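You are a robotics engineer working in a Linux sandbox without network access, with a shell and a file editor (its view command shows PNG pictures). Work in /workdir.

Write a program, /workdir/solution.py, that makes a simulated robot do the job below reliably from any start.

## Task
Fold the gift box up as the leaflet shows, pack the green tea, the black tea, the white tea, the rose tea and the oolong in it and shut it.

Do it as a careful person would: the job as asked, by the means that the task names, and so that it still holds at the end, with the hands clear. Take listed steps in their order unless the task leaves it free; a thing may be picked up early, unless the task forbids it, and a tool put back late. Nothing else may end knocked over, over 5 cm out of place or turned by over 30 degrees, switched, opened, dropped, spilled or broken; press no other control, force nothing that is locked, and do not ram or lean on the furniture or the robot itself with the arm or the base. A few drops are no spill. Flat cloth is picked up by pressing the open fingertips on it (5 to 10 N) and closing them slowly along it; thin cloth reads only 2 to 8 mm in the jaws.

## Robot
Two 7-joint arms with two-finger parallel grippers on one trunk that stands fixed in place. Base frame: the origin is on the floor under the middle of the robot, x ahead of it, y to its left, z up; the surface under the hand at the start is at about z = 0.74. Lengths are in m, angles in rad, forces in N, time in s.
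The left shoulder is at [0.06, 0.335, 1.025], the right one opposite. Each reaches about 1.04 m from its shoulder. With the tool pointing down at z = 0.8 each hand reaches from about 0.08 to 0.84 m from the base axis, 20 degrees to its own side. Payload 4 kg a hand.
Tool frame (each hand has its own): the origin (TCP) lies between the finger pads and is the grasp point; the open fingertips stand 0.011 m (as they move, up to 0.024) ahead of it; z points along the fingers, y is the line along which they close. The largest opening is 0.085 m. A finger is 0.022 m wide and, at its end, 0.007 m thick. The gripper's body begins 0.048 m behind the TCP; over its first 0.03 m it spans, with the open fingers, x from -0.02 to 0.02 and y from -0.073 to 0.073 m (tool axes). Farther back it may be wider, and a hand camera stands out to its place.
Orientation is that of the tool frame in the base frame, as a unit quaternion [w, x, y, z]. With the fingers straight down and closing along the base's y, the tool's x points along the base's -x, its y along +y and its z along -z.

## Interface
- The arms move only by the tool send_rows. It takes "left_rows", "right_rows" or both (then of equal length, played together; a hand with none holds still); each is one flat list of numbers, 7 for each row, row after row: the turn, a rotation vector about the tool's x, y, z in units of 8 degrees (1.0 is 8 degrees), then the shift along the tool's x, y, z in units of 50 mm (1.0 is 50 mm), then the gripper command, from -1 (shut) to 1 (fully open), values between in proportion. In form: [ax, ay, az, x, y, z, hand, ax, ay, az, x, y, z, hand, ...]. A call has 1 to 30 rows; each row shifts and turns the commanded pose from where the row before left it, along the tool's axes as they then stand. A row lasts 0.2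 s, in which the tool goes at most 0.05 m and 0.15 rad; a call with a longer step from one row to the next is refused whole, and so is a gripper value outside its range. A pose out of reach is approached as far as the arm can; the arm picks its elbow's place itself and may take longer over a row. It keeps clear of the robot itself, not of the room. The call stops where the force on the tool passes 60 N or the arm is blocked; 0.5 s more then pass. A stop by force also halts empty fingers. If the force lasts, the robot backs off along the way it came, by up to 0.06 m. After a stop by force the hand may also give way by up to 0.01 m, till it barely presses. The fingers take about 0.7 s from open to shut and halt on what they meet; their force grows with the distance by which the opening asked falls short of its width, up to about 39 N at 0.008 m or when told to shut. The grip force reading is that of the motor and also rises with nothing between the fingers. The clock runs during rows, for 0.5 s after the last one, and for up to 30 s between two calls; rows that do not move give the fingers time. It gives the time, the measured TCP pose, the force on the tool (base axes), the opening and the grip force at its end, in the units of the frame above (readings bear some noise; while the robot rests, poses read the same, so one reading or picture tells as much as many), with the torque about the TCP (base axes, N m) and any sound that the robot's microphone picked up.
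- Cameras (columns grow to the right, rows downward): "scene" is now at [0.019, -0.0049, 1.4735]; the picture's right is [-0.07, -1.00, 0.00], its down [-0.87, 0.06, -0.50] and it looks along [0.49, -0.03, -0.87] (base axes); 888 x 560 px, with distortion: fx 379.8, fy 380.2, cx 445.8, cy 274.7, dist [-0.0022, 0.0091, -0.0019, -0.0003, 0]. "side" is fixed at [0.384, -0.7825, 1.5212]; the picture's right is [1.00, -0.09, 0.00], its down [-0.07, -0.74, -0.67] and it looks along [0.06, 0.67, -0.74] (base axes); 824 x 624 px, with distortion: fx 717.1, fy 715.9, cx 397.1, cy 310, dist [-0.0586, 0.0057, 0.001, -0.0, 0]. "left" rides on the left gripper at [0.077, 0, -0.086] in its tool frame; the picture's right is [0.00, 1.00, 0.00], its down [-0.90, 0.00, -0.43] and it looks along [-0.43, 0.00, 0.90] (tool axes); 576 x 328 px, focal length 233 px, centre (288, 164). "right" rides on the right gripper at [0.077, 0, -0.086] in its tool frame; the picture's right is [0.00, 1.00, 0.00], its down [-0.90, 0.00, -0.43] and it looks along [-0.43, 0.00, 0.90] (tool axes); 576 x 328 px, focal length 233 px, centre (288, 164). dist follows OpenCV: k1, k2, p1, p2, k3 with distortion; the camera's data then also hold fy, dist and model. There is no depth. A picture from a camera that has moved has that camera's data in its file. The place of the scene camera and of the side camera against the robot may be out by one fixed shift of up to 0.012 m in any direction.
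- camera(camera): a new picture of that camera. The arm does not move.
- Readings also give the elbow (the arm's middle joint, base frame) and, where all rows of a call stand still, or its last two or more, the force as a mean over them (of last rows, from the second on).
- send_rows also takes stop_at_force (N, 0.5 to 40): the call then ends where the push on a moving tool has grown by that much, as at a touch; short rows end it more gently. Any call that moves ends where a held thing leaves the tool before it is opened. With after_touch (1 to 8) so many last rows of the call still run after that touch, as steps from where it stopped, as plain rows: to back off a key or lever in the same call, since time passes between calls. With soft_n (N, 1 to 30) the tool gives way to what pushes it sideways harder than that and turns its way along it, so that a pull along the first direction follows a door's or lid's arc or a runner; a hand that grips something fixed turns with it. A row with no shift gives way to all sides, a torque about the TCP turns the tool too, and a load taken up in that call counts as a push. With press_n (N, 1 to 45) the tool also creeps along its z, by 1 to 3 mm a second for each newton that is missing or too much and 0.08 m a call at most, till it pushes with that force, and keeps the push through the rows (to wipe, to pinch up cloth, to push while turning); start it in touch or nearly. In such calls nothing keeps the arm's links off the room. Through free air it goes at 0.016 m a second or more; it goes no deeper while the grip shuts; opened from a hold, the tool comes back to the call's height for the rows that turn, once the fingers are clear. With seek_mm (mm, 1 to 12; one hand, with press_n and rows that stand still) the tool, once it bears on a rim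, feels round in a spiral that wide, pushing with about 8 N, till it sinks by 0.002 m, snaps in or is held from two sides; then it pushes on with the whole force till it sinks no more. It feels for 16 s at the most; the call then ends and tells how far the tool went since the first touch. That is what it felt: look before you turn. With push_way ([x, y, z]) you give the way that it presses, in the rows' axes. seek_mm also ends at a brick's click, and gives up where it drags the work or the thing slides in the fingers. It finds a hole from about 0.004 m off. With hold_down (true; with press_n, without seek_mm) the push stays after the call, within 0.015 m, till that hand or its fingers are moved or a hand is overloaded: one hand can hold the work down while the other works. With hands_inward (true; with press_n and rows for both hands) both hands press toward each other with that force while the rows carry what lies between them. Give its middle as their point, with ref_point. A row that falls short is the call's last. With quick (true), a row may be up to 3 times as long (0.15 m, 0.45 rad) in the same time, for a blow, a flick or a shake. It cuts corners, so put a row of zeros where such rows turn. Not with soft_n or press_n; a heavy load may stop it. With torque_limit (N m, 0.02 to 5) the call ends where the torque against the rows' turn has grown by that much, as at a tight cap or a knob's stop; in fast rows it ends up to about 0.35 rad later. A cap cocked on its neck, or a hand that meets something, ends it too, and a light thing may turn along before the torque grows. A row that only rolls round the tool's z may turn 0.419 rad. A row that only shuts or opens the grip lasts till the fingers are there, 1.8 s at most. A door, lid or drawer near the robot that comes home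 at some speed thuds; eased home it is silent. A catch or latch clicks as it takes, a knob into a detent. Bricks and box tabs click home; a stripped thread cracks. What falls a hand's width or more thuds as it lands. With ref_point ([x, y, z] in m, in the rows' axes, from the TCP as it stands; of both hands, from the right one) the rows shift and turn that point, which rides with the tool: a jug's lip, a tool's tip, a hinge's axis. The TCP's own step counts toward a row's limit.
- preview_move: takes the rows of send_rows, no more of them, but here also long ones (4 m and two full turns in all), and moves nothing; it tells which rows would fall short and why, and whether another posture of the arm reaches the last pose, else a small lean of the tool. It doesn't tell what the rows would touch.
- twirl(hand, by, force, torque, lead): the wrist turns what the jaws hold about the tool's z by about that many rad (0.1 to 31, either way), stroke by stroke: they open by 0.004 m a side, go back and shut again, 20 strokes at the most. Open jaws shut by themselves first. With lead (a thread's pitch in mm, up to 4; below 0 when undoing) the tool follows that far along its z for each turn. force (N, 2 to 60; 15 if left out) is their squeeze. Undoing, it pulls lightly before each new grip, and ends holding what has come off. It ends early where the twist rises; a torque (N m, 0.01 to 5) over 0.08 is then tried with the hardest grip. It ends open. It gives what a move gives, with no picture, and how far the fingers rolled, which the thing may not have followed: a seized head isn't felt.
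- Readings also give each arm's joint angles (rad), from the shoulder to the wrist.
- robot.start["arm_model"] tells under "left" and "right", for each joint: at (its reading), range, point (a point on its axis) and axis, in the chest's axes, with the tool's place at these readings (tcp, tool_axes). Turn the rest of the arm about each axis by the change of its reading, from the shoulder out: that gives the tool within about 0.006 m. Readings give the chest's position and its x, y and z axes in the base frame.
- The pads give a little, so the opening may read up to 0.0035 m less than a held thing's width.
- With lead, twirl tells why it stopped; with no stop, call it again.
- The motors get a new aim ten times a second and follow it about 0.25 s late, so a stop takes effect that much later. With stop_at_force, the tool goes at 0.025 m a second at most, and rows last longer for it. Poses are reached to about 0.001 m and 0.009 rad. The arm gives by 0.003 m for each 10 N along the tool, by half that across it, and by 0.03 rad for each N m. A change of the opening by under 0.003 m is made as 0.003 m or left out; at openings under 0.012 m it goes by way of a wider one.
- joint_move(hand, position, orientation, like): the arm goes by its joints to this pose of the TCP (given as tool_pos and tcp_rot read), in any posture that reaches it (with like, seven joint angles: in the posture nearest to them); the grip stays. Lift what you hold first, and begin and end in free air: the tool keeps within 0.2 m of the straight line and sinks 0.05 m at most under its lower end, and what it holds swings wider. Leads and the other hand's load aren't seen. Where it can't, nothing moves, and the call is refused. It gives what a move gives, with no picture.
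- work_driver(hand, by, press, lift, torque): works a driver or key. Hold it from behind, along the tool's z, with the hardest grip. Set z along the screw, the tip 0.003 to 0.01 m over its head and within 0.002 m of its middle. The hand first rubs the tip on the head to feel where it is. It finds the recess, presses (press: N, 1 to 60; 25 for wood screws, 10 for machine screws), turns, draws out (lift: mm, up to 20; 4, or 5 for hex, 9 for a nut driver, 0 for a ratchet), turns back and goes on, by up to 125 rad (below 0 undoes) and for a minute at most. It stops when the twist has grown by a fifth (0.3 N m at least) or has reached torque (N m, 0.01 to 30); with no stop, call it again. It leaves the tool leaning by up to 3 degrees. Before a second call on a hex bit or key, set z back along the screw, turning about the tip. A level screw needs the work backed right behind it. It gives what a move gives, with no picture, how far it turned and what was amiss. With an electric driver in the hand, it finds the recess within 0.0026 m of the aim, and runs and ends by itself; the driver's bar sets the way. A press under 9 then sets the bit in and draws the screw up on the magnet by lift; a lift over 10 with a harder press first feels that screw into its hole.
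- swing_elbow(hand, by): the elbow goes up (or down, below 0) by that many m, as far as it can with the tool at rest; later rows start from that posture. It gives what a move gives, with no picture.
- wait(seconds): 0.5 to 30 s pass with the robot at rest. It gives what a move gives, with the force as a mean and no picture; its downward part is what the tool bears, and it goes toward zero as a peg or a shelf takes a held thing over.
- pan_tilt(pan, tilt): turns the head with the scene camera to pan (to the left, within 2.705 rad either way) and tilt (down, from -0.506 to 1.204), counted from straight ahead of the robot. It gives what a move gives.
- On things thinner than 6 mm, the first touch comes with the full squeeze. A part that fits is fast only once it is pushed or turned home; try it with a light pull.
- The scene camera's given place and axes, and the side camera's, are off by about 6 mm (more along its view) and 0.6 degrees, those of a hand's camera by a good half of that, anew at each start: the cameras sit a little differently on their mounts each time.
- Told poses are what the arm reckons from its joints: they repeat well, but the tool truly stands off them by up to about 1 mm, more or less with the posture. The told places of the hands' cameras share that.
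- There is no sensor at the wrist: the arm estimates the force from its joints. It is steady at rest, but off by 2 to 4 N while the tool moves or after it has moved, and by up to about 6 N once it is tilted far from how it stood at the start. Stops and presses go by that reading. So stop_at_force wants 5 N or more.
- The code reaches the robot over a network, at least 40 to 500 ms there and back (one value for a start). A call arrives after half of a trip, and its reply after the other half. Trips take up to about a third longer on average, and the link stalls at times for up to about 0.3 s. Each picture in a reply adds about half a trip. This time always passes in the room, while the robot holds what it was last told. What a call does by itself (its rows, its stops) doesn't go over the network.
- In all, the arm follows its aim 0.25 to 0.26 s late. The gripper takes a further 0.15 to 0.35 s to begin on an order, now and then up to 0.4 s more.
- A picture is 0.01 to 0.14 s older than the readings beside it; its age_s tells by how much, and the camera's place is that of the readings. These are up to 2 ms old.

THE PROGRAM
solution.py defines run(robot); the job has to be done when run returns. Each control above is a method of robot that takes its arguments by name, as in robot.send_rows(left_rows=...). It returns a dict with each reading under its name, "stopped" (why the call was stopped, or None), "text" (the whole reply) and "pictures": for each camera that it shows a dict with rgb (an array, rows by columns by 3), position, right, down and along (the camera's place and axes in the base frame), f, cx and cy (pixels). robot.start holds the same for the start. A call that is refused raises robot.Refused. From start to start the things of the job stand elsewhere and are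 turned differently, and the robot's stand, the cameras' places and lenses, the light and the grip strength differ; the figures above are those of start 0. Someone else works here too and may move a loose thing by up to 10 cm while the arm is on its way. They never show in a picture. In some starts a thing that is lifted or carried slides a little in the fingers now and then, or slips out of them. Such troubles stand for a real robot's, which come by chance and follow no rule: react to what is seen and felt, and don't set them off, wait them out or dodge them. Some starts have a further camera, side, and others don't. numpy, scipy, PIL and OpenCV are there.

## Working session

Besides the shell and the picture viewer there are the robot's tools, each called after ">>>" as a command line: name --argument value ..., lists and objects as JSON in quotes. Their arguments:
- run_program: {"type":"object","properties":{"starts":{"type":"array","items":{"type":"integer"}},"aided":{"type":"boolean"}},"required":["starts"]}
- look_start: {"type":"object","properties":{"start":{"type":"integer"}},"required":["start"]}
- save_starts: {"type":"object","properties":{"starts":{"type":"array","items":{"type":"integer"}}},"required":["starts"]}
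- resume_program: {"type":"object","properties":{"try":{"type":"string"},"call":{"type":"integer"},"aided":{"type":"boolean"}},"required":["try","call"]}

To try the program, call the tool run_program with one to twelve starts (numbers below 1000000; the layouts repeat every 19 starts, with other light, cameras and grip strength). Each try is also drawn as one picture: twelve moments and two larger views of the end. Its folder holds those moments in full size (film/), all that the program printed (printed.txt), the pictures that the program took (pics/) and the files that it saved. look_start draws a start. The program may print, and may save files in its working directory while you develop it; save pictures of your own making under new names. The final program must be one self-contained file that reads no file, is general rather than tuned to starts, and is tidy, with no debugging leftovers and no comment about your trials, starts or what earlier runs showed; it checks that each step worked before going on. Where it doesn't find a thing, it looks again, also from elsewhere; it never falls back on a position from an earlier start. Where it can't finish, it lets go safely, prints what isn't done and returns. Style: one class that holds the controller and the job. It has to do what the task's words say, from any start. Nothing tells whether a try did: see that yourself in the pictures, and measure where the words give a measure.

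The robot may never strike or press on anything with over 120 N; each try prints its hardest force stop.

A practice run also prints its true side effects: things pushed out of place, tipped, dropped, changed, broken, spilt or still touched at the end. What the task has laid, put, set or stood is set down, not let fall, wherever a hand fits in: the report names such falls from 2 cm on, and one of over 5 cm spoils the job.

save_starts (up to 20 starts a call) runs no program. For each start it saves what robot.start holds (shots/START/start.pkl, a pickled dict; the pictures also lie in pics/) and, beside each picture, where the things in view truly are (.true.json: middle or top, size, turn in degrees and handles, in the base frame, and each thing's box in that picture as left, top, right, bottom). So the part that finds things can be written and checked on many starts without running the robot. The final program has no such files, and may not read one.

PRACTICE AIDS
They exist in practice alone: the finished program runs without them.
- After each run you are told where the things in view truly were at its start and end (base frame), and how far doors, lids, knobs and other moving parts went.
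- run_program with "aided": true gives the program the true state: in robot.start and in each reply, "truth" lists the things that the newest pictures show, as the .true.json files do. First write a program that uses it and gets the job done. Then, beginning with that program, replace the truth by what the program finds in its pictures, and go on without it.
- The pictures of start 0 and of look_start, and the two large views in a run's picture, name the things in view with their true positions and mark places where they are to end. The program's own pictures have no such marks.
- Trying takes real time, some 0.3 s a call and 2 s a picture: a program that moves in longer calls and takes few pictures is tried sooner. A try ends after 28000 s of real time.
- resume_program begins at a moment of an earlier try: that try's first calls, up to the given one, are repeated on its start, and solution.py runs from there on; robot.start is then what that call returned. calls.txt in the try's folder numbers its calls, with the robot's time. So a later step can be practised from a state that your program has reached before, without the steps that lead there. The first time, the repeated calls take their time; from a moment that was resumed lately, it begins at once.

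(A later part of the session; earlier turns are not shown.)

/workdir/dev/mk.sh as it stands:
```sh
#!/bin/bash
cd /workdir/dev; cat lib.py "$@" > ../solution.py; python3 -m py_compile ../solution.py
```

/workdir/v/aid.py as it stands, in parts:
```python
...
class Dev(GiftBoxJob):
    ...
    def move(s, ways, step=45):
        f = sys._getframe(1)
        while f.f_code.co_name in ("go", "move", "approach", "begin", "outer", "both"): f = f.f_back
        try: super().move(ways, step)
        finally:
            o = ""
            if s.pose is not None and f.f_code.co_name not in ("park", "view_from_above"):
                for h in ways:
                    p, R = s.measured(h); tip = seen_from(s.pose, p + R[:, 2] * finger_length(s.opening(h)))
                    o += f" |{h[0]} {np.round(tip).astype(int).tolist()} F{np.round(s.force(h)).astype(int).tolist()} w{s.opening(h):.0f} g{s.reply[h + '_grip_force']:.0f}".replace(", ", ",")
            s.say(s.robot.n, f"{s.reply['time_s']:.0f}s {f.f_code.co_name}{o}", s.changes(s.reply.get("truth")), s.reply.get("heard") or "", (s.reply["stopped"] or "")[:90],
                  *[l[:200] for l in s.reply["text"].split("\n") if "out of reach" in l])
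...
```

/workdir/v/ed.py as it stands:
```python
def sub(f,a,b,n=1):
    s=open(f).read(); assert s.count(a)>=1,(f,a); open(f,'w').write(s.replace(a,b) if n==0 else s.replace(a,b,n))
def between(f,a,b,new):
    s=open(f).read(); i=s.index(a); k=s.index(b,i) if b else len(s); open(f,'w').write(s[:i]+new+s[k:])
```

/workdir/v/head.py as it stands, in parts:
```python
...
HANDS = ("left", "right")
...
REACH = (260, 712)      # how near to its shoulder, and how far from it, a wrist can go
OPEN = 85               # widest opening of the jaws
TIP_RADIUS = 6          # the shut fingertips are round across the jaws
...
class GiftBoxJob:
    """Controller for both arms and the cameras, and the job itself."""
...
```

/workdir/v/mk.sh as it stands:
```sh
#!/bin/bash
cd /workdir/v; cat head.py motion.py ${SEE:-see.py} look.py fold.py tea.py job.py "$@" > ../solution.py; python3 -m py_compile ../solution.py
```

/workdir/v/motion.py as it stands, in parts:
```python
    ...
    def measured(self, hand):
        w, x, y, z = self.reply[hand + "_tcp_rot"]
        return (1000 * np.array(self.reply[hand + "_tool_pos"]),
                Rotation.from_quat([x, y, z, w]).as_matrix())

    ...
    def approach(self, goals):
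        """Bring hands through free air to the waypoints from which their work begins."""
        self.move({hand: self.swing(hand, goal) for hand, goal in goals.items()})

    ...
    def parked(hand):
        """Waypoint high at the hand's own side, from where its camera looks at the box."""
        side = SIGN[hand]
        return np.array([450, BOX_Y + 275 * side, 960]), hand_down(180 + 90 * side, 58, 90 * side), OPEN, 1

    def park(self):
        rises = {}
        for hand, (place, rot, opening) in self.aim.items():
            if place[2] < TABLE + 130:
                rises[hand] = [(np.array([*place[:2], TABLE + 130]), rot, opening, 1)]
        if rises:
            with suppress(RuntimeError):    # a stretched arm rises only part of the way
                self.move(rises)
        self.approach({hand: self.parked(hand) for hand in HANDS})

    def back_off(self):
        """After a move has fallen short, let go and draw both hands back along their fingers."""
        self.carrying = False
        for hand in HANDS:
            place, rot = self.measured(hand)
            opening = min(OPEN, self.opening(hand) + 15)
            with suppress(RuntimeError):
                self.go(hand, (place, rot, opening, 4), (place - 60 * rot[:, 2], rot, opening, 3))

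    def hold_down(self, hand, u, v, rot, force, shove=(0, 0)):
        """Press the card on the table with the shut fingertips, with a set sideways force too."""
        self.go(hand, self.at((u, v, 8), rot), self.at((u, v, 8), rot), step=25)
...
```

```bash
cd /workdir && for r in 074_start12 074_start13 074_start17 074_start3 074_start5; do echo $r; grep JOINTS runs/$r/log.txt | uniq | cut -c7- | awk 'NR%2==1' | head -14; done
```

```text
074_start12
 [-0.9, 0.7, -0.8, 1.9, -0.6, 1.0, 2.2] [-1.0, 0.8, -0.6, 1.7, -0.5, 1.3, 2.3]
 [-0.7, 0.6, -0.5, 1.9, -0.8, 1.1, 2.3] [-0.6, 0.7, -0.0, 1.7, -0.8, 1.5, 2.5]
 [-0.9, 0.7, -0.8, 1.9, -0.6, 1.0, 2.2] [-1.1, 0.8, -0.8, 1.7, -0.4, 1.2, 2.1]
 [-0.8, 0.7, -0.7, 1.9, -0.6, 1.0, 2.2] [-1.3, 1.3, -1.5, 1.7, 0.3, 1.2, 1.4]
 [-1.0, 0.8, -1.0, 1.9, -0.4, 0.9, 2.0] [-1.3, 1.4, -1.6, 1.7, 0.4, 1.2, 1.3]
 [-1.0, 0.8, -0.9, 1.9, -0.5, 0.9, 2.0] [-1.3, 1.3, -1.6, 1.7, 0.4, 1.2, 1.4]
 [-1.1, 1.0, -1.2, 1.9, -0.2, 0.8, 1.7] [-1.3, 1.3, -1.6, 1.7, 0.4, 1.2, 1.4]
 [-1.1, 1.1, -1.3, 1.9, 0.0, 0.8, 1.6] [-1.3, 1.4, -1.6, 1.7, 0.4, 1.2, 1.3]
 [-0.9, 0.8, -0.8, 1.9, -0.6, 1.0, 2.1] [-1.3, 1.4, -1.7, 1.7, 0.5, 1.2, 1.2]
074_start13
 [-1.0, 0.8, -1.0, 1.9, -0.4, 0.9, 2.0] [-1.2, 1.0, -1.1, 1.7, -0.1, 1.1, 1.9]
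 [-1.1, 0.9, -1.1, 1.9, -0.3, 0.9, 1.9] [-1.2, 1.0, -1.2, 1.7, -0.1, 1.1, 1.8]
 [-1.1, 0.9, -1.1, 1.9, -0.3, 0.9, 1.8] [-1.2, 1.1, -1.2, 1.7, -0.0, 1.1, 1.8]
 [-1.1, 1.0, -1.3, 1.9, -0.0, 0.8, 1.6] [-1.3, 1.4, -1.6, 1.7, 0.4, 1.2, 1.3]
 [-1.1, 1.0, -1.3, 1.9, -0.1, 0.8, 1.7] [-1.3, 1.4, -1.6, 1.7, 0.4, 1.2, 1.3]
 [-1.1, 1.0, -1.2, 1.9, -0.2, 0.9, 1.8] [-1.3, 1.3, -1.5, 1.7, 0.3, 1.2, 1.4]
 [-1.1, 1.2, -1.4, 1.9, 0.2, 0.8, 1.4] [-1.3, 1.3, -1.5, 1.7, 0.3, 1.2, 1.4]
 [-1.1, 1.2, -1.5, 1.9, 0.3, 0.9, 1.3] [-1.3, 1.4, -1.6, 1.7, 0.4, 1.2, 1.3]
 [-0.9, 0.7, -0.8, 1.9, -0.6, 1.0, 2.2] [-1.3, 1.5, -1.7, 1.7, 0.5, 1.3, 1.2]
074_start17
 [-1.0, 0.8, -1.0, 1.9, -0.4, 0.9, 2.0] [-1.0, 0.7, -0.6, 1.7, -0.5, 1.3, 2.3]
 [-1.0, 0.9, -1.0, 1.9, -0.4, 0.9, 2.0] [-1.1, 0.8, -0.8, 1.7, -0.4, 1.2, 2.2]
 [-0.7, 0.6, -0.4, 1.9, -0.8, 1.2, 2.4] [-0.5, 0.7, 0.1, 1.7, -0.8, 1.5, 2.6]
 [-1.0, 0.8, -0.9, 1.9, -0.5, 1.0, 2.1] [-1.1, 0.8, -0.8, 1.7, -0.4, 1.2, 2.1]
 [-0.9, 0.8, -0.8, 1.9, -0.6, 1.0, 2.2] [-1.3, 1.3, -1.5, 1.7, 0.3, 1.2, 1.4]
 [-1.1, 1.0, -1.2, 1.9, -0.1, 0.8, 1.7] [-1.3, 1.4, -1.6, 1.7, 0.4, 1.2, 1.3]
 [-1.1, 1.0, -1.2, 1.9, -0.2, 0.9, 1.7] [-1.3, 1.4, -1.7, 1.7, 0.5, 1.2, 1.2]
 [-1.1, 0.9, -1.1, 1.9, -0.3, 0.9, 1.8] [-1.3, 1.4, -1.6, 1.7, 0.4, 1.2, 1.3]
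 [-1.1, 1.1, -1.3, 1.9, -0.0, 0.8, 1.6] [-1.3, 1.3, -1.6, 1.7, 0.4, 1.2, 1.3]
 [-1.1, 1.2, -1.4, 1.9, 0.2, 0.9, 1.4] [-1.3, 1.3, -1.6, 1.7, 0.4, 1.2, 1.4]
 [-0.9, 0.8, -0.9, 1.9, -0.5, 1.0, 2.1] [-1.3, 1.4, -1.6, 1.7, 0.4, 1.2, 1.3]
074_start3
 [-1.0, 0.8, -0.9, 1.9, -0.5, 0.9, 2.1] [-1.3, 1.1, -1.3, 1.7, 0.1, 1.1, 1.7]
 [-0.8, 0.7, -0.7, 1.9, -0.7, 1.1, 2.3] [-1.3, 1.2, -1.3, 1.7, 0.1, 1.1, 1.6]
 [-0.9, 0.7, -0.8, 1.9, -0.6, 1.0, 2.2] [-1.3, 1.1, -1.3, 1.7, 0.1, 1.1, 1.6]
 [-0.8, 0.7, -0.7, 1.9, -0.7, 1.0, 2.2] [-1.3, 1.3, -1.5, 1.7, 0.3, 1.2, 1.4]
 [-1.0, 0.9, -1.1, 1.9, -0.3, 0.9, 1.9] [-1.3, 1.4, -1.6, 1.7, 0.4, 1.2, 1.3]
 [-1.0, 0.8, -0.9, 1.9, -0.5, 0.9, 2.1] [-1.3, 1.3, -1.6, 1.7, 0.4, 1.2, 1.4]
 [-1.1, 0.9, -1.1, 1.9, -0.3, 0.9, 1.8] [-1.3, 1.3, -1.6, 1.7, 0.4, 1.2, 1.4]
 [-1.1, 0.9, -1.1, 1.9, -0.3, 0.9, 1.8] [-1.2, 1.6, -1.8, 1.7, 0.6, 1.3, 1.1]
074_start5
 [-0.8, 0.7, -0.6, 1.9, -0.7, 1.1, 2.3] [-1.2, 0.9, -1.0, 1.7, -0.2, 1.2, 2.0]
 [-0.9, 0.7, -0.7, 1.9, -0.6, 1.0, 2.2] [-1.1, 0.9, -0.9, 1.7, -0.3, 1.2, 2.1]
 [-0.9, 0.8, -0.8, 1.9, -0.5, 1.0, 2.1] [-1.1, 0.9, -0.9, 1.7, -0.3, 1.2, 2.1]
 [-0.9, 0.7, -0.8, 1.9, -0.6, 1.0, 2.2] [-1.3, 1.3, -1.5, 1.7, 0.3, 1.2, 1.4]
 [-1.1, 1.0, -1.2, 1.9, -0.2, 0.9, 1.8] [-1.3, 1.3, -1.6, 1.7, 0.4, 1.2, 1.4]
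 [-1.0, 0.9, -1.1, 1.9, -0.3, 0.9, 1.9] [-1.3, 1.3, -1.5, 1.7, 0.3, 1.2, 1.4]
 [-1.1, 1.0, -1.3, 1.9, -0.1, 0.8, 1.7] [-1.3, 1.3, -1.5, 1.7, 0.3, 1.2, 1.4]
 [-1.1, 1.2, -1.4, 1.9, 0.2, 0.8, 1.4] [-1.3, 1.4, -1.6, 1.7, 0.4, 1.2, 1.3]
 [-0.9, 0.8, -0.8, 1.9, -0.6, 1.0, 2.1] [-1.3, 1.5, -1.7, 1.7, 0.5, 1.3, 1.2]
```

```bash
cd /workdir && cat runs/076_start30/pics/309_right.json; grep -n "" runs/076_start33/calls.txt | sed -n 225,262p | tr '\n' ' '
```

```text
{"position": [0.4517, -0.3613, 1.0722], "right": [1.0, 0.002, -0.0036], "down": [-0.0003, -0.8459, -0.5334], "along": [-0.0042, 0.5334, -0.8459], "f": 232.6, "cx": 288.0, "cy": 164.0, "age_s": 0.054}225:225 378.2 s send_rows 226:226 384.4 s send_rows 227:227 386.7 s send_rows 228:228 388.8 s send_rows 229:229 392.6 s send_rows 230:230 392.7 s camera 231:231 392.8 s camera 232:232 392.9 s camera 233:233 396.5 s send_rows 234:234 396.5 s camera 235:235 399.6 s send_rows 236:236 401.0 s send_rows 237:237 403.4 s send_rows 238:238 404.1 s send_rows 239:239 407.3 s send_rows 240:240 407.4 s camera 241:241 407.5 s camera 242:242 407.6 s camera 243:243 412.4 s send_rows 244:244 412.4 s camera 245:245 412.5 s camera 246:246 414.1 s send_rows 247:247 415.2 s send_rows 248:248 416.0 s send_rows 249:249 416.8 s send_rows 250:250 417.5 s send_rows 251:251 419.7 s send_rows 252:252 420.6 s send_rows 253:253 423.0 s send_rows 254:254 425.7 s send_rows 255:255 426.6 s send_rows 256:256 430.5 s send_rows 257:257 430.6 s camera 258:258 430.7 s camera 259:259 430.8 s camera 260:260 436.0 s send_rows 261:261 436.1 s camera 262:262 436.2 s camera 
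```

```bash
cd /workdir && cat > /tmp/probe.py <<'E'

def run(robot):
    j = GiftBoxJob(robot)
    j.pose = np.array([379, -54, 0.])
    np.set_printoptions(precision=2, suppress=True)
    def show(r): print(r["time_s"], np.round(r["right_joint angles"], 2), r["right_elbow"], r["right_tool_pos"], r["stopped"])
    r = robot.start; show(r)
    try:
        r = robot.joint_move(hand="right", position=list(r["right_tool_pos"]), orientation=list(r["right_tcp_rot"]), like=[-1.3, 1.3, -1.5, 1.7, 0.3, 1.2, 1.4])
        show(r); print(r["text"][:1200])
    except robot.Refused as e:
        print("REFUSED", e)
E
v/mk.sh /tmp/probe.py
```

```text
(no output)
```

>>> resume_program --try "076_start30" --call 243 --aided true

```text
start 30: the program ran to its end; ended at 552 s after 1 calls; force stops 0; side effects: none; picture: runs/078_start30/film.png
truly, at the start (base frame, m): gift box middle [0.498, -0.049, 0.741], turned -99.0 degrees; green tea middle [0.467, 0.197, 0.748], turned 161.0 degrees; gift box inside top [0.5, -0.049, 0.743], turned -99.0 degrees; black tea middle [0.356, 0.189, 0.748], turned -17.0 degrees; white tea middle [0.59, 0.148, 0.748], turned 6.0 degrees; rose tea middle [0.307, -0.209, 0.748], turned 119.0 degrees; oolong middle [0.455, -0.281, 0.748], turned -111.0 degrees; gift box left front ear middle [0.412, 0.079, 0.741], turned to -0.0 degrees (shut 90.0, open 0.0); gift box left side middle [0.516, 0.063, 0.741], turned to 0.0 degrees (shut 90.0, open 0.0); gift box right side middle [0.481, -0.161, 0.741], turned to 0.0 degrees (shut 90.0, open 0.0); gift box right back ear middle [0.582, -0.176, 0.741], turned to 0.0 degrees (shut 90.0, open 0.0); gift box right front ear middle [0.377, -0.144, 0.741], turned to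 -0.0 degrees (shut 90.0, open 0.0); gift box left back ear middle [0.617, 0.047, 0.741], turned to 0.0 degrees (shut 90.0, open 0.0); gift box right lid wing middle [0.684, -0.182, 0.741], turned to 0.0 degrees (shut 90.0, open 0.0); gift box front wall middle [0.396, -0.033, 0.741], turned to -0.0 degrees (shut 90.0, open 0.0); gift box back wall middle [0.6, -0.065, 0.741], turned to -0.0 degrees (shut 90.0, open 0.0)
truly, at the end (base frame, m): gift box middle [0.379, -0.054, 0.742], turned -90.0 degrees; green tea middle [0.467, 0.197, 0.748], turned 161.0 degrees; gift box inside top [0.38, -0.054, 0.743], turned -90.0 degrees; black tea middle [0.356, 0.189, 0.748], turned -17.0 degrees; white tea middle [0.59, 0.148, 0.748], turned 6.0 degrees; rose tea middle [0.37, -0.313, 0.748], turned 120.0 degrees; oolong middle [0.455, -0.281, 0.748], turned -111.0 degrees; gift box right side middle [0.379, -0.145, 0.763], turned to 89.1 degrees (shut 90.0, open 0.0); gift box left side middle [0.379, 0.038, 0.763], turned to 89.1 degrees (shut 90.0, open 0.0); gift box right back ear middle [0.455, -0.121, 0.763], turned to 94.4 degrees (shut 90.0, open 0.0); gift box left back ear middle [0.456, 0.014, 0.763], turned to 93.5 degrees (shut 90.0, open 0.0); gift box right lid wing middle [0.583, -0.14, 0.758], turned to 93.9 degrees (shut 90.0, open 0.0); gift box left lid wing middle [0.583, 0.033, 0.758], turned to 90.0 degrees (shut 90.0, open 0.0); gift box back wall middle [0.482, -0.054, 0.742], turned to 0.0 degrees (shut 90.0, open 0.0); gift box wall top middle [0.3, -0.053, 0.785], turned to 88.9 degrees (shut 90.0, open 0.0); gift box inner wall middle [0.304, -0.053, 0.764], turned to 90.2 degrees (shut 90.0, open 0.0)
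truly, parts that move: gift box left front ear turns from 90 (shut) to 0 (open) degrees: -0 at the start, -0 to -0 on the way, -0 at the end; gift box left side turns from 90 (shut) to 0 (open) degrees: 0 at the start, 0 to 89.1 on the way, 89.1 at the end; gift box right side turns from 90 (shut) to 0 (open) degrees: 0 at the start, 0 to 89.1 on the way, 89.1 at the end; gift box right back ear turns from 90 (shut) to 0 (open) degrees: 0 at the start, 0 to 94.4 on the way, 94.4 at the end; gift box right front ear turns from 90 (shut) to 0 (open) degrees: -0 at the start, -0 to -0 on the way, -0 at the end; gift box left back ear turns from 90 (shut) to 0 (open) degrees: 0 at the start, 0 to 93.5 on the way, 93.5 at the end; gift box right lid wing turns from 90 (shut) to 0 (open) degrees: 0 at the start, 0 to 93.9 on the way, 93.9 at the end; gift box front wall turns from 90 (shut) to 0 (open) degrees: -0 at the start, -0 to -0 on the way, -0 at the end
539.7 [-0.14  0.75  0.7   1.76  2.14 -1.82 -0.34] [0.3471, -0.3788, 1.3291] [0.4513, -0.3273, 0.9584] None
551.5 [-1.27  1.29 -1.51  1.71  0.3   1.17  1.44] [0.167, -0.7181, 1.147] [0.4515, -0.3274, 0.958] None
time_s: 551.5
left_tool_pos: [0.4512, 0.2197, 0.9608]
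left_tcp_rot: [-0.344, -0.618, 0.618, -0.343]
left_force: [2.4, -0.6, 2.9]
left_ft_torque: [0.26, 0.2, -0.27]
left_grip_width: 0.0852
left_grip_force: 0.1
left_joint angles: [-1.058, 0.948, -1.154, 1.89, -0.225, 0.869, 1.81]
left_elbow: [0.2181, 0.629, 1.2751]
right_tool_pos: [0.4515, -0.3274, 0.958]
right_tcp_rot: [-0.344, 0.617, 0.619, 0.342]
right_force: [-0.5, -2.0, -0.4]
right_ft_torque: [0.13, 0.22, -0.09]
right_grip_width: 0.0852
right_grip_force: 0.0
right_joint angles: [-1.274, 1.292, -1.506, 1.712, 0.295, 1.171, 1.435]
right_elbow: [0.167, -0.7181, 1.147]
chest position: [0.0001, -0.0001, 1.0247]
chest axes: [[1.0, 0.0, 0.0], [0.0, 1.0, 0.0], [0.0, 0.0, 1.0]]
head pan, tilt: [-0.002, 1.049]
```

```bash
cd /workdir/v && python3 - <<'E'
from ed import *
sub('head.py','''OPEN = 85 ''','''POSTURE = {"left": (-1.0, 0.9, -1.1, 1.9, -0.3, 0.9, 1.9),     # rad; joints of a parked arm, elbow out
           "right": (-1.3, 1.3, -1.5, 1.7, 0.3, 1.2, 1.4)}
OPEN = 85 ''')
sub('motion.py','''        self.approach({hand: self.parked(hand) for hand in HANDS})
''','''        self.approach({hand: self.parked(hand) for hand in HANDS})
        for hand in HANDS:
            self.restore_posture(hand)

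    def restore_posture(self, hand):
        """Unwind a parked arm whose wrist has flipped over, which brings its elbow in the other's way."""
        if np.abs(np.subtract(self.reply[hand + "_joint angles"], POSTURE[hand])).max() > 1.8:
            with suppress(self.robot.Refused):
                self.reply = self.robot.joint_move(
                    hand=hand, position=list(self.reply[hand + "_tool_pos"]),
                    orientation=list(self.reply[hand + "_tcp_rot"]), like=list(POSTURE[hand]))
                self.aim[hand] = (*self.measured(hand), OPEN)
''')
sub('aid.py','''g{s.reply[h + '_grip_force']:.0f}".replace(", ", ",")''','''g{s.reply[h + '_grip_force']:.0f} j{np.round(s.reply[h + '_joint angles'], 1)[[2, 4, 5, 6]].tolist()}".replace(", ", ",")''')
E
cd ..; v/mk.sh aid.py; grep -n "POSTURE" solution.py
```

```text
21:POSTURE = {"left": (-1.0, 0.9, -1.1, 1.9, -0.3, 0.9, 1.9),     # rad; joints of a parked arm, elbow out
269:        if np.abs(np.subtract(self.reply[hand + "_joint angles"], POSTURE[hand])).max() > 1.8:
273:                    orientation=list(self.reply[hand + "_tcp_rot"]), like=list(POSTURE[hand]))
```

>>> run_program --starts '[30,33]' --aided true

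```text
start 30: the program ran to its end; ended at 893 s after 407 calls; force stops 0; side effects: none; picture: runs/079_start30/film.png
truly, at the start (base frame, m): gift box middle [0.498, -0.049, 0.741], turned -99.0 degrees; green tea middle [0.467, 0.197, 0.748], turned 161.0 degrees; gift box inside top [0.5, -0.049, 0.743], turned -99.0 degrees; black tea middle [0.356, 0.189, 0.748], turned -17.0 degrees; white tea middle [0.59, 0.148, 0.748], turned 6.0 degrees; rose tea middle [0.307, -0.209, 0.748], turned 119.0 degrees; oolong middle [0.455, -0.281, 0.748], turned -111.0 degrees; gift box left front ear middle [0.412, 0.079, 0.741], turned to -0.0 degrees (shut 90.0, open 0.0); gift box left side middle [0.516, 0.063, 0.741], turned to 0.0 degrees (shut 90.0, open 0.0); gift box right side middle [0.481, -0.161, 0.741], turned to 0.0 degrees (shut 90.0, open 0.0); gift box right back ear middle [0.582, -0.176, 0.741], turned to 0.0 degrees (shut 90.0, open 0.0); gift box right front ear middle [0.377, -0.144, 0.741], turned to -0.0 degrees (shut 90.0, open 0.0); gift box left back ear middle [0.617, 0.047, 0.741], turned to 0.0 degrees (shut 90.0, open 0.0); gift box right lid wing middle [0.684, -0.182, 0.741], turned to 0.0 degrees (shut 90.0, open 0.0); gift box front wall middle [0.396, -0.033, 0.741], turned to -0.0 degrees (shut 90.0, open 0.0); gift box back wall middle [0.6, -0.065, 0.741], turned to -0.0 degrees (shut 90.0, open 0.0)
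truly, at the end (base frame, m): gift box middle [0.419, -0.052, 0.741], turned -90.0 degrees; green tea middle [0.455, 0.002, 0.751], turned -179.0 degrees; gift box inside top [0.421, -0.052, 0.743], turned -90.0 degrees; black tea middle [0.392, 0.002, 0.751], turned 1.0 degrees; white tea middle [0.423, -0.051, 0.751], turned 91.0 degrees; rose tea middle [0.456, -0.105, 0.751], turned 91.0 degrees; oolong middle [0.392, -0.105, 0.751], turned -89.0 degrees; gift box wall top middle [0.341, -0.053, 0.785], turned to 90.3 degrees (shut 90.0, open 0.0); gift box front wall middle [0.337, -0.053, 0.763], turned to 89.3 degrees (shut 90.0, open 0.0); gift box lid flap middle [0.349, -0.052, 0.767], turned to 86.4 degrees (shut 90.0, open 0.0); gift box inner wall middle [0.344, -0.052, 0.763], turned to 88.7 degrees (shut 90.0, open 0.0); gift box right front ear middle [0.341, -0.117, 0.763], turned to 89.5 degrees (shut 90.0, open 0.0); gift box left front ear middle [0.34, 0.012, 0.763], turned to 89.5 degrees (shut 90.0, open 0.0); gift box lid middle [0.426, -0.052, 0.784], turned to 93.0 degrees (shut 90.0, open 0.0); gift box right lid wing middle [0.424, -0.139, 0.768], turned to 88.3 degrees (shut 90.0, open 0.0); gift box right side middle [0.42, -0.144, 0.763], turned to 89.7 degrees (shut 90.0, open 0.0)
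truly, parts that move: gift box left front ear turns from 90 (shut) to 0 (open) degrees: -0 at the start, -47.5 to 172 on the way, 89.5 at the end; gift box left side turns from 90 (shut) to 0 (open) degrees: 0 at the start, -0.1 to 151.5 on the way, 89.7 at the end; gift box right side turns from 90 (shut) to 0 (open) degrees: 0 at the start, -0.1 to 150.4 on the way, 89.7 at the end; gift box right back ear turns from 90 (shut) to 0 (open) degrees: 0 at the start, -43.3 to 167.6 on the way, 89.3 at the end; gift box right front ear turns from 90 (shut) to 0 (open) degrees: -0 at the start, -43.3 to 160.4 on the way, 89.5 at the end; gift box left back ear turns from 90 (shut) to 0 (open) degrees: 0 at the start, -47.5 to 165.3 on the way, 89.3 at the end; gift box right lid wing turns from 90 (shut) to 0 (open) degrees: 0 at the start, 0 to 153.6 on the way, 88.3 at the end; gift box front wall turns from 90 (shut) to 0 (open) degrees: -0 at the start, -0 to 90.6 on the way, 89.3 at the end
pack the green tea: stopped in row 6 (left hand): the held thing left the tool; the commanded pose is now the measured one
pack the white tea: stopped in row 9 (left hand): the held thing left the tool; the commanded pose is now the measured one
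The box is folded, packed and shut.
LOOK 405 883s q0.85 [420.4 -54.5   0.7] err[ 1.4 -2.5  0.7] A=87 B=90 C=90 D=87 E=92 F=59 ls=91 lfe=97/90 lbe=98/89 lw=87 rs=88 rfe=90 rbe=96/89 rw=88 !white tea[ 52.   0. -91.] !rose tea[-71.  66.  -1.]
{'lw': 88, 'ls': 90, 'rw': 88, 'rs': 90, 'lbe': 89, 'rbe': 89, 'lfe': 90, 'rfe': 90, 'E': 93, 'B': 90, 'A': 89, 'F': 86, 'C': 89}

start 33: the program ran to its end; ended at 628 s after 375 calls; force stops 0; side effects: none; picture: runs/079_start33/film.png
truly, at the start (base frame, m): gift box middle [0.509, -0.078, 0.741], turned -70.0 degrees; green tea middle [0.388, 0.137, 0.748], turned -101.0 degrees; gift box inside top [0.511, -0.078, 0.743], turned -70.0 degrees; black tea middle [0.615, 0.236, 0.748], turned 62.0 degrees; white tea middle [0.449, 0.278, 0.748], turned -16.0 degrees; rose tea middle [0.41, -0.363, 0.748], turned 94.0 degrees; oolong middle [0.49, -0.346, 0.748], turned 177.0 degrees; gift box left back ear middle [0.567, 0.063, 0.741], turned to 0.0 degrees (shut 90.0, open 0.0); gift box right side middle [0.547, -0.185, 0.741], turned to 0.0 degrees (shut 90.0, open 0.0); gift box right front ear middle [0.448, -0.221, 0.741], turned to -0.0 degrees (shut 90.0, open 0.0); gift box left side middle [0.471, 0.028, 0.741], turned to 0.0 degrees (shut 90.0, open 0.0); gift box left lid wing middle [0.666, 0.088, 0.741], turned to 0.0 degrees (shut 90.0, open 0.0); gift box front wall middle [0.412, -0.114, 0.741], turned to -0.0 degrees (shut 90.0, open 0.0); gift box wall top middle [0.388, -0.122, 0.741], turned to -0.0 degrees (shut 90.0, open 0.0); gift box right back ear middle [0.644, -0.15, 0.741], turned to 0.0 degrees (shut 90.0, open 0.0); gift box inner wall middle [0.365, -0.13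, 0.741], turned to 0.0 degrees (shut 90.0, open 0.0)
truly, at the end (base frame, m): gift box middle [0.415, -0.056, 0.741], turned -90.0 degrees; green tea middle [0.449, -0.002, 0.751], turned -90.0 degrees; gift box inside top [0.417, -0.056, 0.743], turned -90.0 degrees; black tea middle [0.387, -0.001, 0.751], turned 90.0 degrees; white tea middle [0.418, -0.054, 0.751], turned 0.0 degrees; rose tea middle [0.451, -0.11, 0.751], turned 90.0 degrees; oolong middle [0.387, -0.111, 0.751], turned 179.0 degrees; gift box wall top middle [0.337, -0.056, 0.785], turned to 89.4 degrees (shut 90.0, open 0.0); gift box lid flap middle [0.345, -0.056, 0.77], turned to 87.1 degrees (shut 90.0, open 0.0); gift box front wall middle [0.333, -0.056, 0.763], turned to 89.3 degrees (shut 90.0, open 0.0); gift box inner wall middle [0.34, -0.056, 0.763], turned to 89.6 degrees (shut 90.0, open 0.0); gift box left front ear middle [0.336, 0.009, 0.763], turned to 89.5 degrees (shut 90.0, open 0.0); gift box right front ear middle [0.337, -0.121, 0.763], turned to 89.5 degrees (shut 90.0, open 0.0); gift box lid middle [0.422, -0.056, 0.786], turned to 92.1 degrees (shut 90.0, open 0.0); gift box left lid wing middle [0.419, 0.031, 0.769], turned to 90.6 degrees (shut 90.0, open 0.0); gift box right lid wing middle [0.419, -0.143, 0.769], turned to 87.9 degrees (shut 90.0, open 0.0)
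truly, parts that move: gift box left back ear turns from 90 (shut) to 0 (open) degrees: 0 at the start, -37.1 to 161.3 on the way, 89.3 at the end; gift box right side turns from 90 (shut) to 0 (open) degrees: 0 at the start, -0.1 to 151 on the way, 89.1 at the end; gift box right front ear turns from 90 (shut) to 0 (open) degrees: -0 at the start, -45.4 to 168.1 on the way, 89.5 at the end; gift box left side turns from 90 (shut) to 0 (open) degrees: 0 at the start, 0 to 148.9 on the way, 89.1 at the end; gift box left lid wing turns from 90 (shut) to 0 (open) degrees: 0 at the start, 0 to 158.7 on the way, 90.6 at the end; gift box front wall turns from 90 (shut) to 0 (open) degrees: -0 at the start, -0 to 90.6 on the way, 89.3 at the end; gift box wall top turns from 90 (shut) to 0 (open) degrees: -0 at the start, -0.6 to 98.1 on the way, 89.4 at the end; gift box right back ear turns from 90 (shut) to 0 (open) degrees: 0 at the start, -45.3 to 165.5 on the way, 89.3 at the end
slide the blank into place: the green tea is no longer there
The box is folded, packed and shut.
LOOK 373 622s q0.77 [416.2 -55.2   0.1] err[1.2 0.8 0.1] A=87 B=90 C=90 D=88 E=91 F=128 ls=87 lfe=92 lbe=89 lw=91 rs=89 rfe=92 rbe=92 rw=87 !white tea[52.  0.  0.] !rose tea[-68.  35.   0.]
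{'rw': 88, 'lw': 91, 'rs': 89, 'ls': 89, 'rbe': 89, 'lbe': 89, 'rfe': 90, 'lfe': 90, 'E': 92, 'D': 87, 'B': 89, 'F': 87, 'A': 89, 'C': 90}
```

```bash
cd /workdir; grep JOINTS runs/079_start30/log.txt | uniq | cut -c7-; echo; grep -n "crease_front\|roll_front\|pinch_front\|fold_flap" runs/079_start30/log.txt | cut -c1-170
```

```text
 [-0.9, 0.7, -0.7, 1.9, -0.6, 1.0, 2.2] [-1.2, 1.0, -1.2, 1.7, -0.1, 1.1, 1.8]
 [-0.6, 0.6, -0.3, 1.9, -0.8, 1.2, 2.4] [-1.2, 0.9, -1.0, 1.7, -0.3, 1.2, 2.0]
 [-0.9, 0.7, -0.8, 1.9, -0.6, 1.0, 2.2] [-1.2, 0.9, -1.0, 1.7, -0.2, 1.2, 1.9]
 [-0.9, 0.8, -0.9, 1.9, -0.5, 1.0, 2.1] [-1.2, 1.0, -1.1, 1.7, -0.2, 1.2, 1.9]
 [-0.9, 0.8, -0.9, 1.9, -0.5, 1.0, 2.1] [-1.2, 1.0, -1.1, 1.7, -0.2, 1.1, 1.9]
 [-0.9, 0.7, -0.8, 1.9, -0.6, 1.0, 2.2] [-1.3, 1.3, -1.5, 1.7, 0.3, 1.2, 1.4]
 [-1.1, 1.0, -1.2, 1.9, -0.2, 0.9, 1.8] [-1.3, 1.4, -1.7, 1.7, 0.5, 1.2, 1.3]
 [-1.1, 0.9, -1.2, 1.9, -0.2, 0.9, 1.8] [-1.3, 1.4, -1.7, 1.7, 0.5, 1.2, 1.3]
 [-1.0, 0.9, -1.1, 1.9, -0.3, 0.9, 1.9] [-1.3, 1.4, -1.7, 1.7, 0.5, 1.2, 1.3]
 [-1.0, 0.9, -1.1, 1.9, -0.3, 0.9, 1.9] [-1.3, 1.4, -1.6, 1.7, 0.4, 1.2, 1.3]
 [-1.0, 0.9, -1.1, 1.9, -0.3, 0.9, 1.9] [-1.3, 1.4, -1.6, 1.7, 0.4, 1.2, 1.4]
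 [-1.0, 0.9, -1.1, 1.9, -0.3, 0.9, 1.9] [-1.3, 1.3, -1.6, 1.7, 0.4, 1.2, 1.4]
 [-1.1, 1.0, -1.2, 1.9, -0.2, 0.9, 1.8] [-1.3, 1.3, -1.6, 1.7, 0.4, 1.2, 1.4]
 [-1.1, 1.0, -1.3, 1.9, -0.0, 0.8, 1.6] [-1.3, 1.3, -1.6, 1.7, 0.4, 1.2, 1.4]
 [-1.1, 1.1, -1.3, 1.9, -0.0, 0.8, 1.6] [-1.3, 1.3, -1.6, 1.7, 0.4, 1.2, 1.4]
 [-1.1, 1.2, -1.5, 1.9, 0.2, 0.9, 1.3] [-1.3, 1.3, -1.6, 1.7, 0.4, 1.2, 1.4]
 [-1.1, 1.2, -1.5, 1.9, 0.2, 0.9, 1.3] [-1.3, 1.4, -1.7, 1.7, 0.5, 1.2, 1.2]
 [-0.9, 0.8, -0.8, 1.9, -0.6, 1.0, 2.1] [-1.3, 1.4, -1.7, 1.7, 0.5, 1.2, 1.2]

100:131 303s crease_front |l [1,0,65] F[1,1,2] w0 g24 j[-0.3,-0.1,1.6,0.9] |r [-135,0,62] F[0,0,-1] w85 g0 j[-0.1,0.3,0.4,0.4]   
106:139 315s crease_front |r [-109,0,29] F[-8,-1,5] w86 g2 j[-0.3,0.2,0.5,0.6] C=38 B=24  
107:140 319s crease_front |r [-191,0,33] F[1,-1,0] w0 g24 j[0.5,0.5,0.2,-0.3] C=16 B=9  
108:141 321s crease_front |l [-102,0,70] F[1,2,1] w0 g24 j[-0.4,-0.1,1.3,0.8] box(-2,3,2,-0)  
112:145 330s crease_front |r [-163,0,3] F[-4,0,0] w0 g24 j[-0.2,1.6,0.6,-1.5] box(-2,3,2,-0) C=27 B=16  
113:146 333s crease_front |r [-113,1,28] F[-4,-1,0] w0 g24 j[-0.2,1.7,0.8,-1.5] box(-2,3,2,-0) C=33 B=94  
114:147 336s crease_front |r [-185,1,68] F[0,0,0] w0 g24 j[-0.5,1.1,0.6,-0.8] box(-2,3,2,-0) B=48 C=17  
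115:148 337s crease_front |l [-59,0,70] F[1,1,2] w0 g24 j[-0.4,-0.1,1.5,0.8] box(-2,4,2,-0)  
120:154 354s roll_front |l [1,10,66] F[0,3,2] w0 g24 j[-0.3,-0.1,1.6,0.9] |r [-135,-30,87] F[0,-1,0] w85 g0 j[0.7,0.7,0.2,-0.3]   
126:162 371s roll_front |r [-90,-29,25] F[-8,0,6] w86 g1 j[-0.6,1.8,1.0,-1.4] A=3  
127:163 375s roll_front |r [-56,-29,65] F[-4,-1,-1] w85 g1 j[-0.6,1.8,1.1,-1.5] A=80  
128:164 378s roll_front |r [-68,-30,50] F[-2,-1,0] w40 g1 j[-0.6,1.8,1.2,-1.6] box(3,1,1,1) A=84  
129:165 379s roll_front |r [-68,-30,45] F[-1,1,1] w35 g1 j[-0.6,1.7,1.0,-1.3] box(3,1,1,1) B=60 C=19  
130:166 380s roll_front |r [-66,-30,43] F[-1,0,2] w35 g0 j[-0.6,1.6,0.7,-1.0] box(3,1,1,1) B=68 C=20  
131:167 382s roll_front |r [-65,-30,40] F[-2,0,4] w35 g0 j[-0.8,1.3,0.7,-0.5] box(3,1,1,1) B=74 C=24 A=87 rfe=93  
132:168 384s roll_front |l [-51,14,40] F[2,3,6] w0 g24 j[-0.4,-0.1,1.5,0.9] C=29 B=82 ls=90 rs=88  
133:169 386s roll_front |r [-55,-29,36] F[-1,2,0] w55 g0 j[-0.9,1.1,0.8,-0.2] rfe=91 lfe=97  
134:170 388s roll_front |l [-52,14,31] F[1,2,6] w0 g24 j[-0.4,-0.1,1.5,0.9] B=94 A=90 rfe=93 lfe=94 rs=90  
135:171 389s roll_front |l [-54,14,25] F[4,1,9] w0 g24 j[-0.4,-0.1,1.5,0.9] C=38 B=98  
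136:172 390s roll_front |l [-58,14,21] F[5,3,9] w0 g24 j[-0.4,-0.1,1.4,0.9] C=48 lfe=92  
137:173 392s roll_front |r [-59,-30,34] F[-1,0,0] w50 g0 j[-1.0,1.0,0.8,-0.0] rfe=90  
138:174 394s roll_front |r [-59,-30,4] F[-1,1,0] w50 g0 j[-0.9,1.0,0.8,-0.1]   
139:175 396s roll_front |r [-67,-30,4] F[-4,0,1] w37 g1 j[-0.9,1.0,0.8,-0.1] box(-4,3,1,2) C=46  
140:176 398s roll_front |r [-69,-29,3] F[-1,1,-1] w29 g3 j[-0.9,1.0,0.8,-0.1] C=56  
141:177 400s roll_front |r [-70,-29,5] F[0,1,-1] w26 g12 j[-0.9,1.0,0.8,-0.1] box(-0,2,3,-0) C=62 B=96 lfe=90  
142:178 405s roll_front |l [-77,67,64] F[1,-2,3] w0 g24 j[-0.9,0.5,-0.2,2.4]   
143:179 407s roll_front |r [-73,-30,5] F[0,0,0] w23 g9 j[-0.9,1.0,0.7,-0.1] box(-1,1,3,-0) C=74 B=88  
144:180 410s pinch_front |r [-78,-30,5] F[0,0,-1] w9 g23 j[-0.9,1.0,0.7,-0.1] box(-0,1,4,-0) C=108 B=72  
145:181 412s roll_front |r [-79,-30,3] F[0,0,3] w9 g18 j[-0.9,1.1,0.7,-0.2]   
146:182 413s roll_front |l [-78,68,56] F[1,-1,4] w0 g24 j[-0.9,0.5,-0.2,2.4]   
147:183 415s roll_front |l [-76,68,50] F[1,2,28] w0 g24 j[-0.9,0.5,-0.2,2.5] C=100 B=81 click, click 
148:184 417s roll_front |r [-79,-30,3] F[-3,0,3] w14 g0 j[-0.9,1.1,0.7,-0.2] C=89 B=90  
149:185 418s roll_front |l [-76,67,49] F[2,1,23] w0 g24 j[-0.9,0.5,-0.2,2.5]   
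150:186 420s roll_front |r [-75,-30,5] F[0,-1,1] w75 g0 j[-0.9,1.1,0.7,-0.2]   
151:187 422s roll_front |r [-75,-30,64] F[-1,-1,1] w76 g0 j[-1.0,0.9,0.9,-0.0]   
152:188 424s roll_front |l [-78,68,71] F[2,0,2] w0 g24 j[-0.9,0.5,-0.1,2.4]   
197:242 544s fold_flap |l [160,0,71] F[1,-1,2] w0 g24 j[-0.4,1.0,0.8,1.5] |r [276,1,74] F[-1,0,0] w85 g0 j[-1.0,0.9,1.5,0.8]   
204:251 558s fold_flap |r [248,-2,34] F[7,-2,6] w86 g1 j[-1.0,0.9,1.4,0.7] F=65  
205:252 562s fold_flap |r [225,0,32] F[3,-1,4] w85 g0 j[-1.0,0.9,1.3,0.6] F=110  
206:253 564s fold_flap |r [267,1,75] F[0,1,2] w85 g0 j[-1.0,0.9,1.5,0.8] F=61  
```

```bash
cd /workdir && awk '/fold_wing|fold_over/ {f=1} f' runs/079_start33/log.txt | grep -B8 -A8 "fold_flap" | cut -c1-190 | head -50
```

```text
229 396s drag_tray |r [-77,-1,69] F[0,-1,-2] w40 g0 j[-0.9,0.8,0.9,0.1]   
231 399s drag_tray |r [-77,-1,24] F[0,-1,-1] w10 g28 j[-0.8,0.8,0.8,0.0]   
232 401s drag_tray |r [-77,-1,24] F[1,0,0] w10 g28 j[-0.8,0.9,0.7,-0.1]   
233 403s drag_tray |r [-77,-1,80] F[0,-2,-1] w40 g0 j[-0.9,0.7,0.8,-0.0]   
234 404s park   
235 406s park   
LOOK 238 406s q0.87 [378.1 -54.4   0.2] err[-0.9  0.6  0.2] A=89 B=90 C=90 ls=87 lfe=92 lbe=88/91 lw=90 rs=88 rfe=92 rbe=91 rw=87
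JOINTS [-1.0, 0.9, -1.1, 1.9, -0.3, 0.9, 1.9] [-1.3, 1.4, -1.6, 1.7, 0.4, 1.2, 1.3]
239 412s fold_flap |l [159,0,68] F[1,1,-1] w0 g35 j[-0.3,0.9,0.7,1.6] |r [277,0,74] F[-1,-1,-1] w85 g0 j[-1.0,0.8,1.5,0.8]   
242 413s hold_down |l [160,0,6] F[0,0,0] w0 g36 j[-0.2,1.0,0.6,1.5]   
243 414s hold_down |l [161,0,6] F[-9,8,32] w0 g34 j[-0.2,1.0,0.6,1.4]   
244 415s hold_down |l [161,0,6] F[-7,3,35] w0 g33 j[-0.2,1.0,0.6,1.4]   
245 416s hold_down |l [161,0,6] F[-10,4,42] w0 g34 j[-0.2,1.1,0.6,1.4]   
246 417s hold_down |l [161,-1,6] F[-6,-1,39] w0 g34 j[-0.2,1.1,0.5,1.4]   
247 419s catch_edge |r [267,-3,8] F[26,2,1] w86 g1 j[-0.9,0.9,1.3,0.7] F=10  
248 421s fold_flap |r [249,-3,33] F[8,-2,6] w86 g1 j[-0.9,0.9,1.4,0.7] F=62  
249 425s fold_flap |r [225,-1,32] F[2,-1,2] w85 g0 j[-1.0,0.9,1.3,0.7] F=108  
250 426s fold_flap |r [267,0,74] F[0,-1,-1] w85 g0 j[-1.0,0.8,1.5,0.8] F=60  
251 428s park box(-2,4,2,-0)  
252 432s park box(-2,4,2,-0)  
LOOK 255 432s q0.88 [376.4 -49.8  -0.3] err[ 0.4  0.2 -0.3] A=88 B=90 C=90 F=62 ls=87 lfe=92 lbe=88/91 lw=90 rs=89 rfe=92 rbe=91 rw=87
JOINTS [-1.0, 0.8, -1.0, 1.9, -0.4, 0.9, 2.0] [-1.3, 1.4, -1.6, 1.7, 0.4, 1.2, 1.3]
256 436s raise_back |l [-78,93,81] F[3,-1,-2] w30 g0 j[-1.1,-0.6,-0.1,1.9] |r [285,0,104] F[1,-1,0] w50 g0 j[-0.9,0.8,1.5,0.8]   
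259 439s raise_back |l [-79,48,26] F[1,0,-2] w10 g12 j[-1.0,-0.6,-0.4,1.9] C=92  
260 442s raise_back |l [-80,48,27] F[1,-1,-1] w10 g12 j[-1.0,-0.6,-0.2,1.9] |r [285,0,74] F[-1,0,-1] w50 g0 j[-0.9,0.9,1.5,0.9]   
261 444s raise_back |r [277,0,14] F[-1,0,0] w3 g38 j[-0.9,0.9,1.4,0.9] F=89  
```

```bash
cd /workdir && grep -h -B3 -A6 "left the tool" runs/079_start30/log.txt runs/074_start17/log.txt | grep -v JOINTS | sed 's/ j\[[^]]*\]//' | cut -c1-200
```

```text
285 636s move_tea |l [43,249,32] F[1,0,0] w64 g0   
SIGHT green tea [-1.5 -2.2 89. ]
287 641s move_tea |l [44,248,8] F[1,0,1] w44 g18   
288 643s move_tea |l [36,181,32] F[1,0,0] w40 g0 green[40,209,8]y160  stopped in row 6 (left hand): the held thing left the tool; the commanded pose is now the 
289 646s back_off |l [35,181,95] F[1,0,1] w56 g0   
290 648s back_off |r [25,-318,246] F[-1,-1,0] w85 g0   
291 650s park   
292 652s park   
LOOK 295 652s q0.84 [422.6 -53.3   0.3] err[ 1.6 -1.3  0.3] A=88 B=90 C=90 D=43 E=6 F=61 ls=90 lfe=97/90 lbe=98/95 lw=87 rs=88 rfe=90 rbe=96 rw=88
--
327 720s move_tea |l [166,198,31] F[1,0,2] w64 g0   
SIGHT white tea [ -2.5  -1.  180. ]
329 724s move_tea |l [167,199,8] F[1,0,1] w44 g18   
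330 727s move_tea |l [3,180,32] F[0,0,0] w40 g0 white[58,187,8]y6  stopped in row 9 (left hand): the held thing left the tool; the commanded pose is now the 
331 730s back_off |l [3,179,94] F[2,0,1] w56 g0   
332 732s back_off |r [25,-319,246] F[0,0,0] w85 g0   
333 734s park   
334 737s park   
LOOK 337 737s q0.85 [422.8 -53.    0.3] err[ 1.8 -1.   0.3] A=87 B=90 C=90 D=43 E=6 F=61 ls=89 lfe=97/90 lbe=98/91 lw=88 rs=88 rfe=90 rbe=96 rw=88
--
61 102s move_tea |r [-96,-302,77] F[0,1,-1] w64 g0   
SIGHT rose tea [-1.  2.  0.]
63 106s move_tea |r [-95,-301,8] F[0,-1,0] w44 g19   
64 108s move_tea |r [-25,-323,32] F[0,-1,0] w40 g0 rose[-23,-325,8]y98  stopped in row 4 (right hand): the held thing left the tool; the commanded pose is now the
65 110s back_off |l [-171,195,248] F[-1,-1,-1] w85 g0   
66 112s back_off |r [-25,-323,94] F[0,0,-2] w55 g0   
67 113s park   
68 115s park   
LOOK 71 115s q0.98 [526.5  14.4 -24.3] err[-0.5  0.4 -0.3]  !black tea[ -7.  -4. 110.]
--
379 667s move_tea |l [-53,353,77] F[-1,1,1] w64 g0   
SIGHT white tea [ 0.2  0.  90. ]
381 671s move_tea |l [-48,355,8] F[1,-2,0] w44 g18   
382 673s move_tea |l [1,186,32] F[1,1,-1] w40 g0 white[-19,260,8]y162  stopped in row 8 (left hand): the held thing left the tool; the commanded pose is now the 
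383 676s back_off |l [1,186,95] F[0,1,-2] w56 g0   
384 678s back_off |r [28,-317,246] F[1,0,-3] w85 g0   
385 678s park   
386 681s park   
LOOK 389 681s q0.81 [420.9 -53.5   0.2] err[0.9 0.5 0.2] A=88 B=90 C=90 D=42 E=6 F=62 ls=90 lfe=91 lbe=96/91 lw=88 rs=87 rfe=96/90 rbe=93 rw=87/90
```

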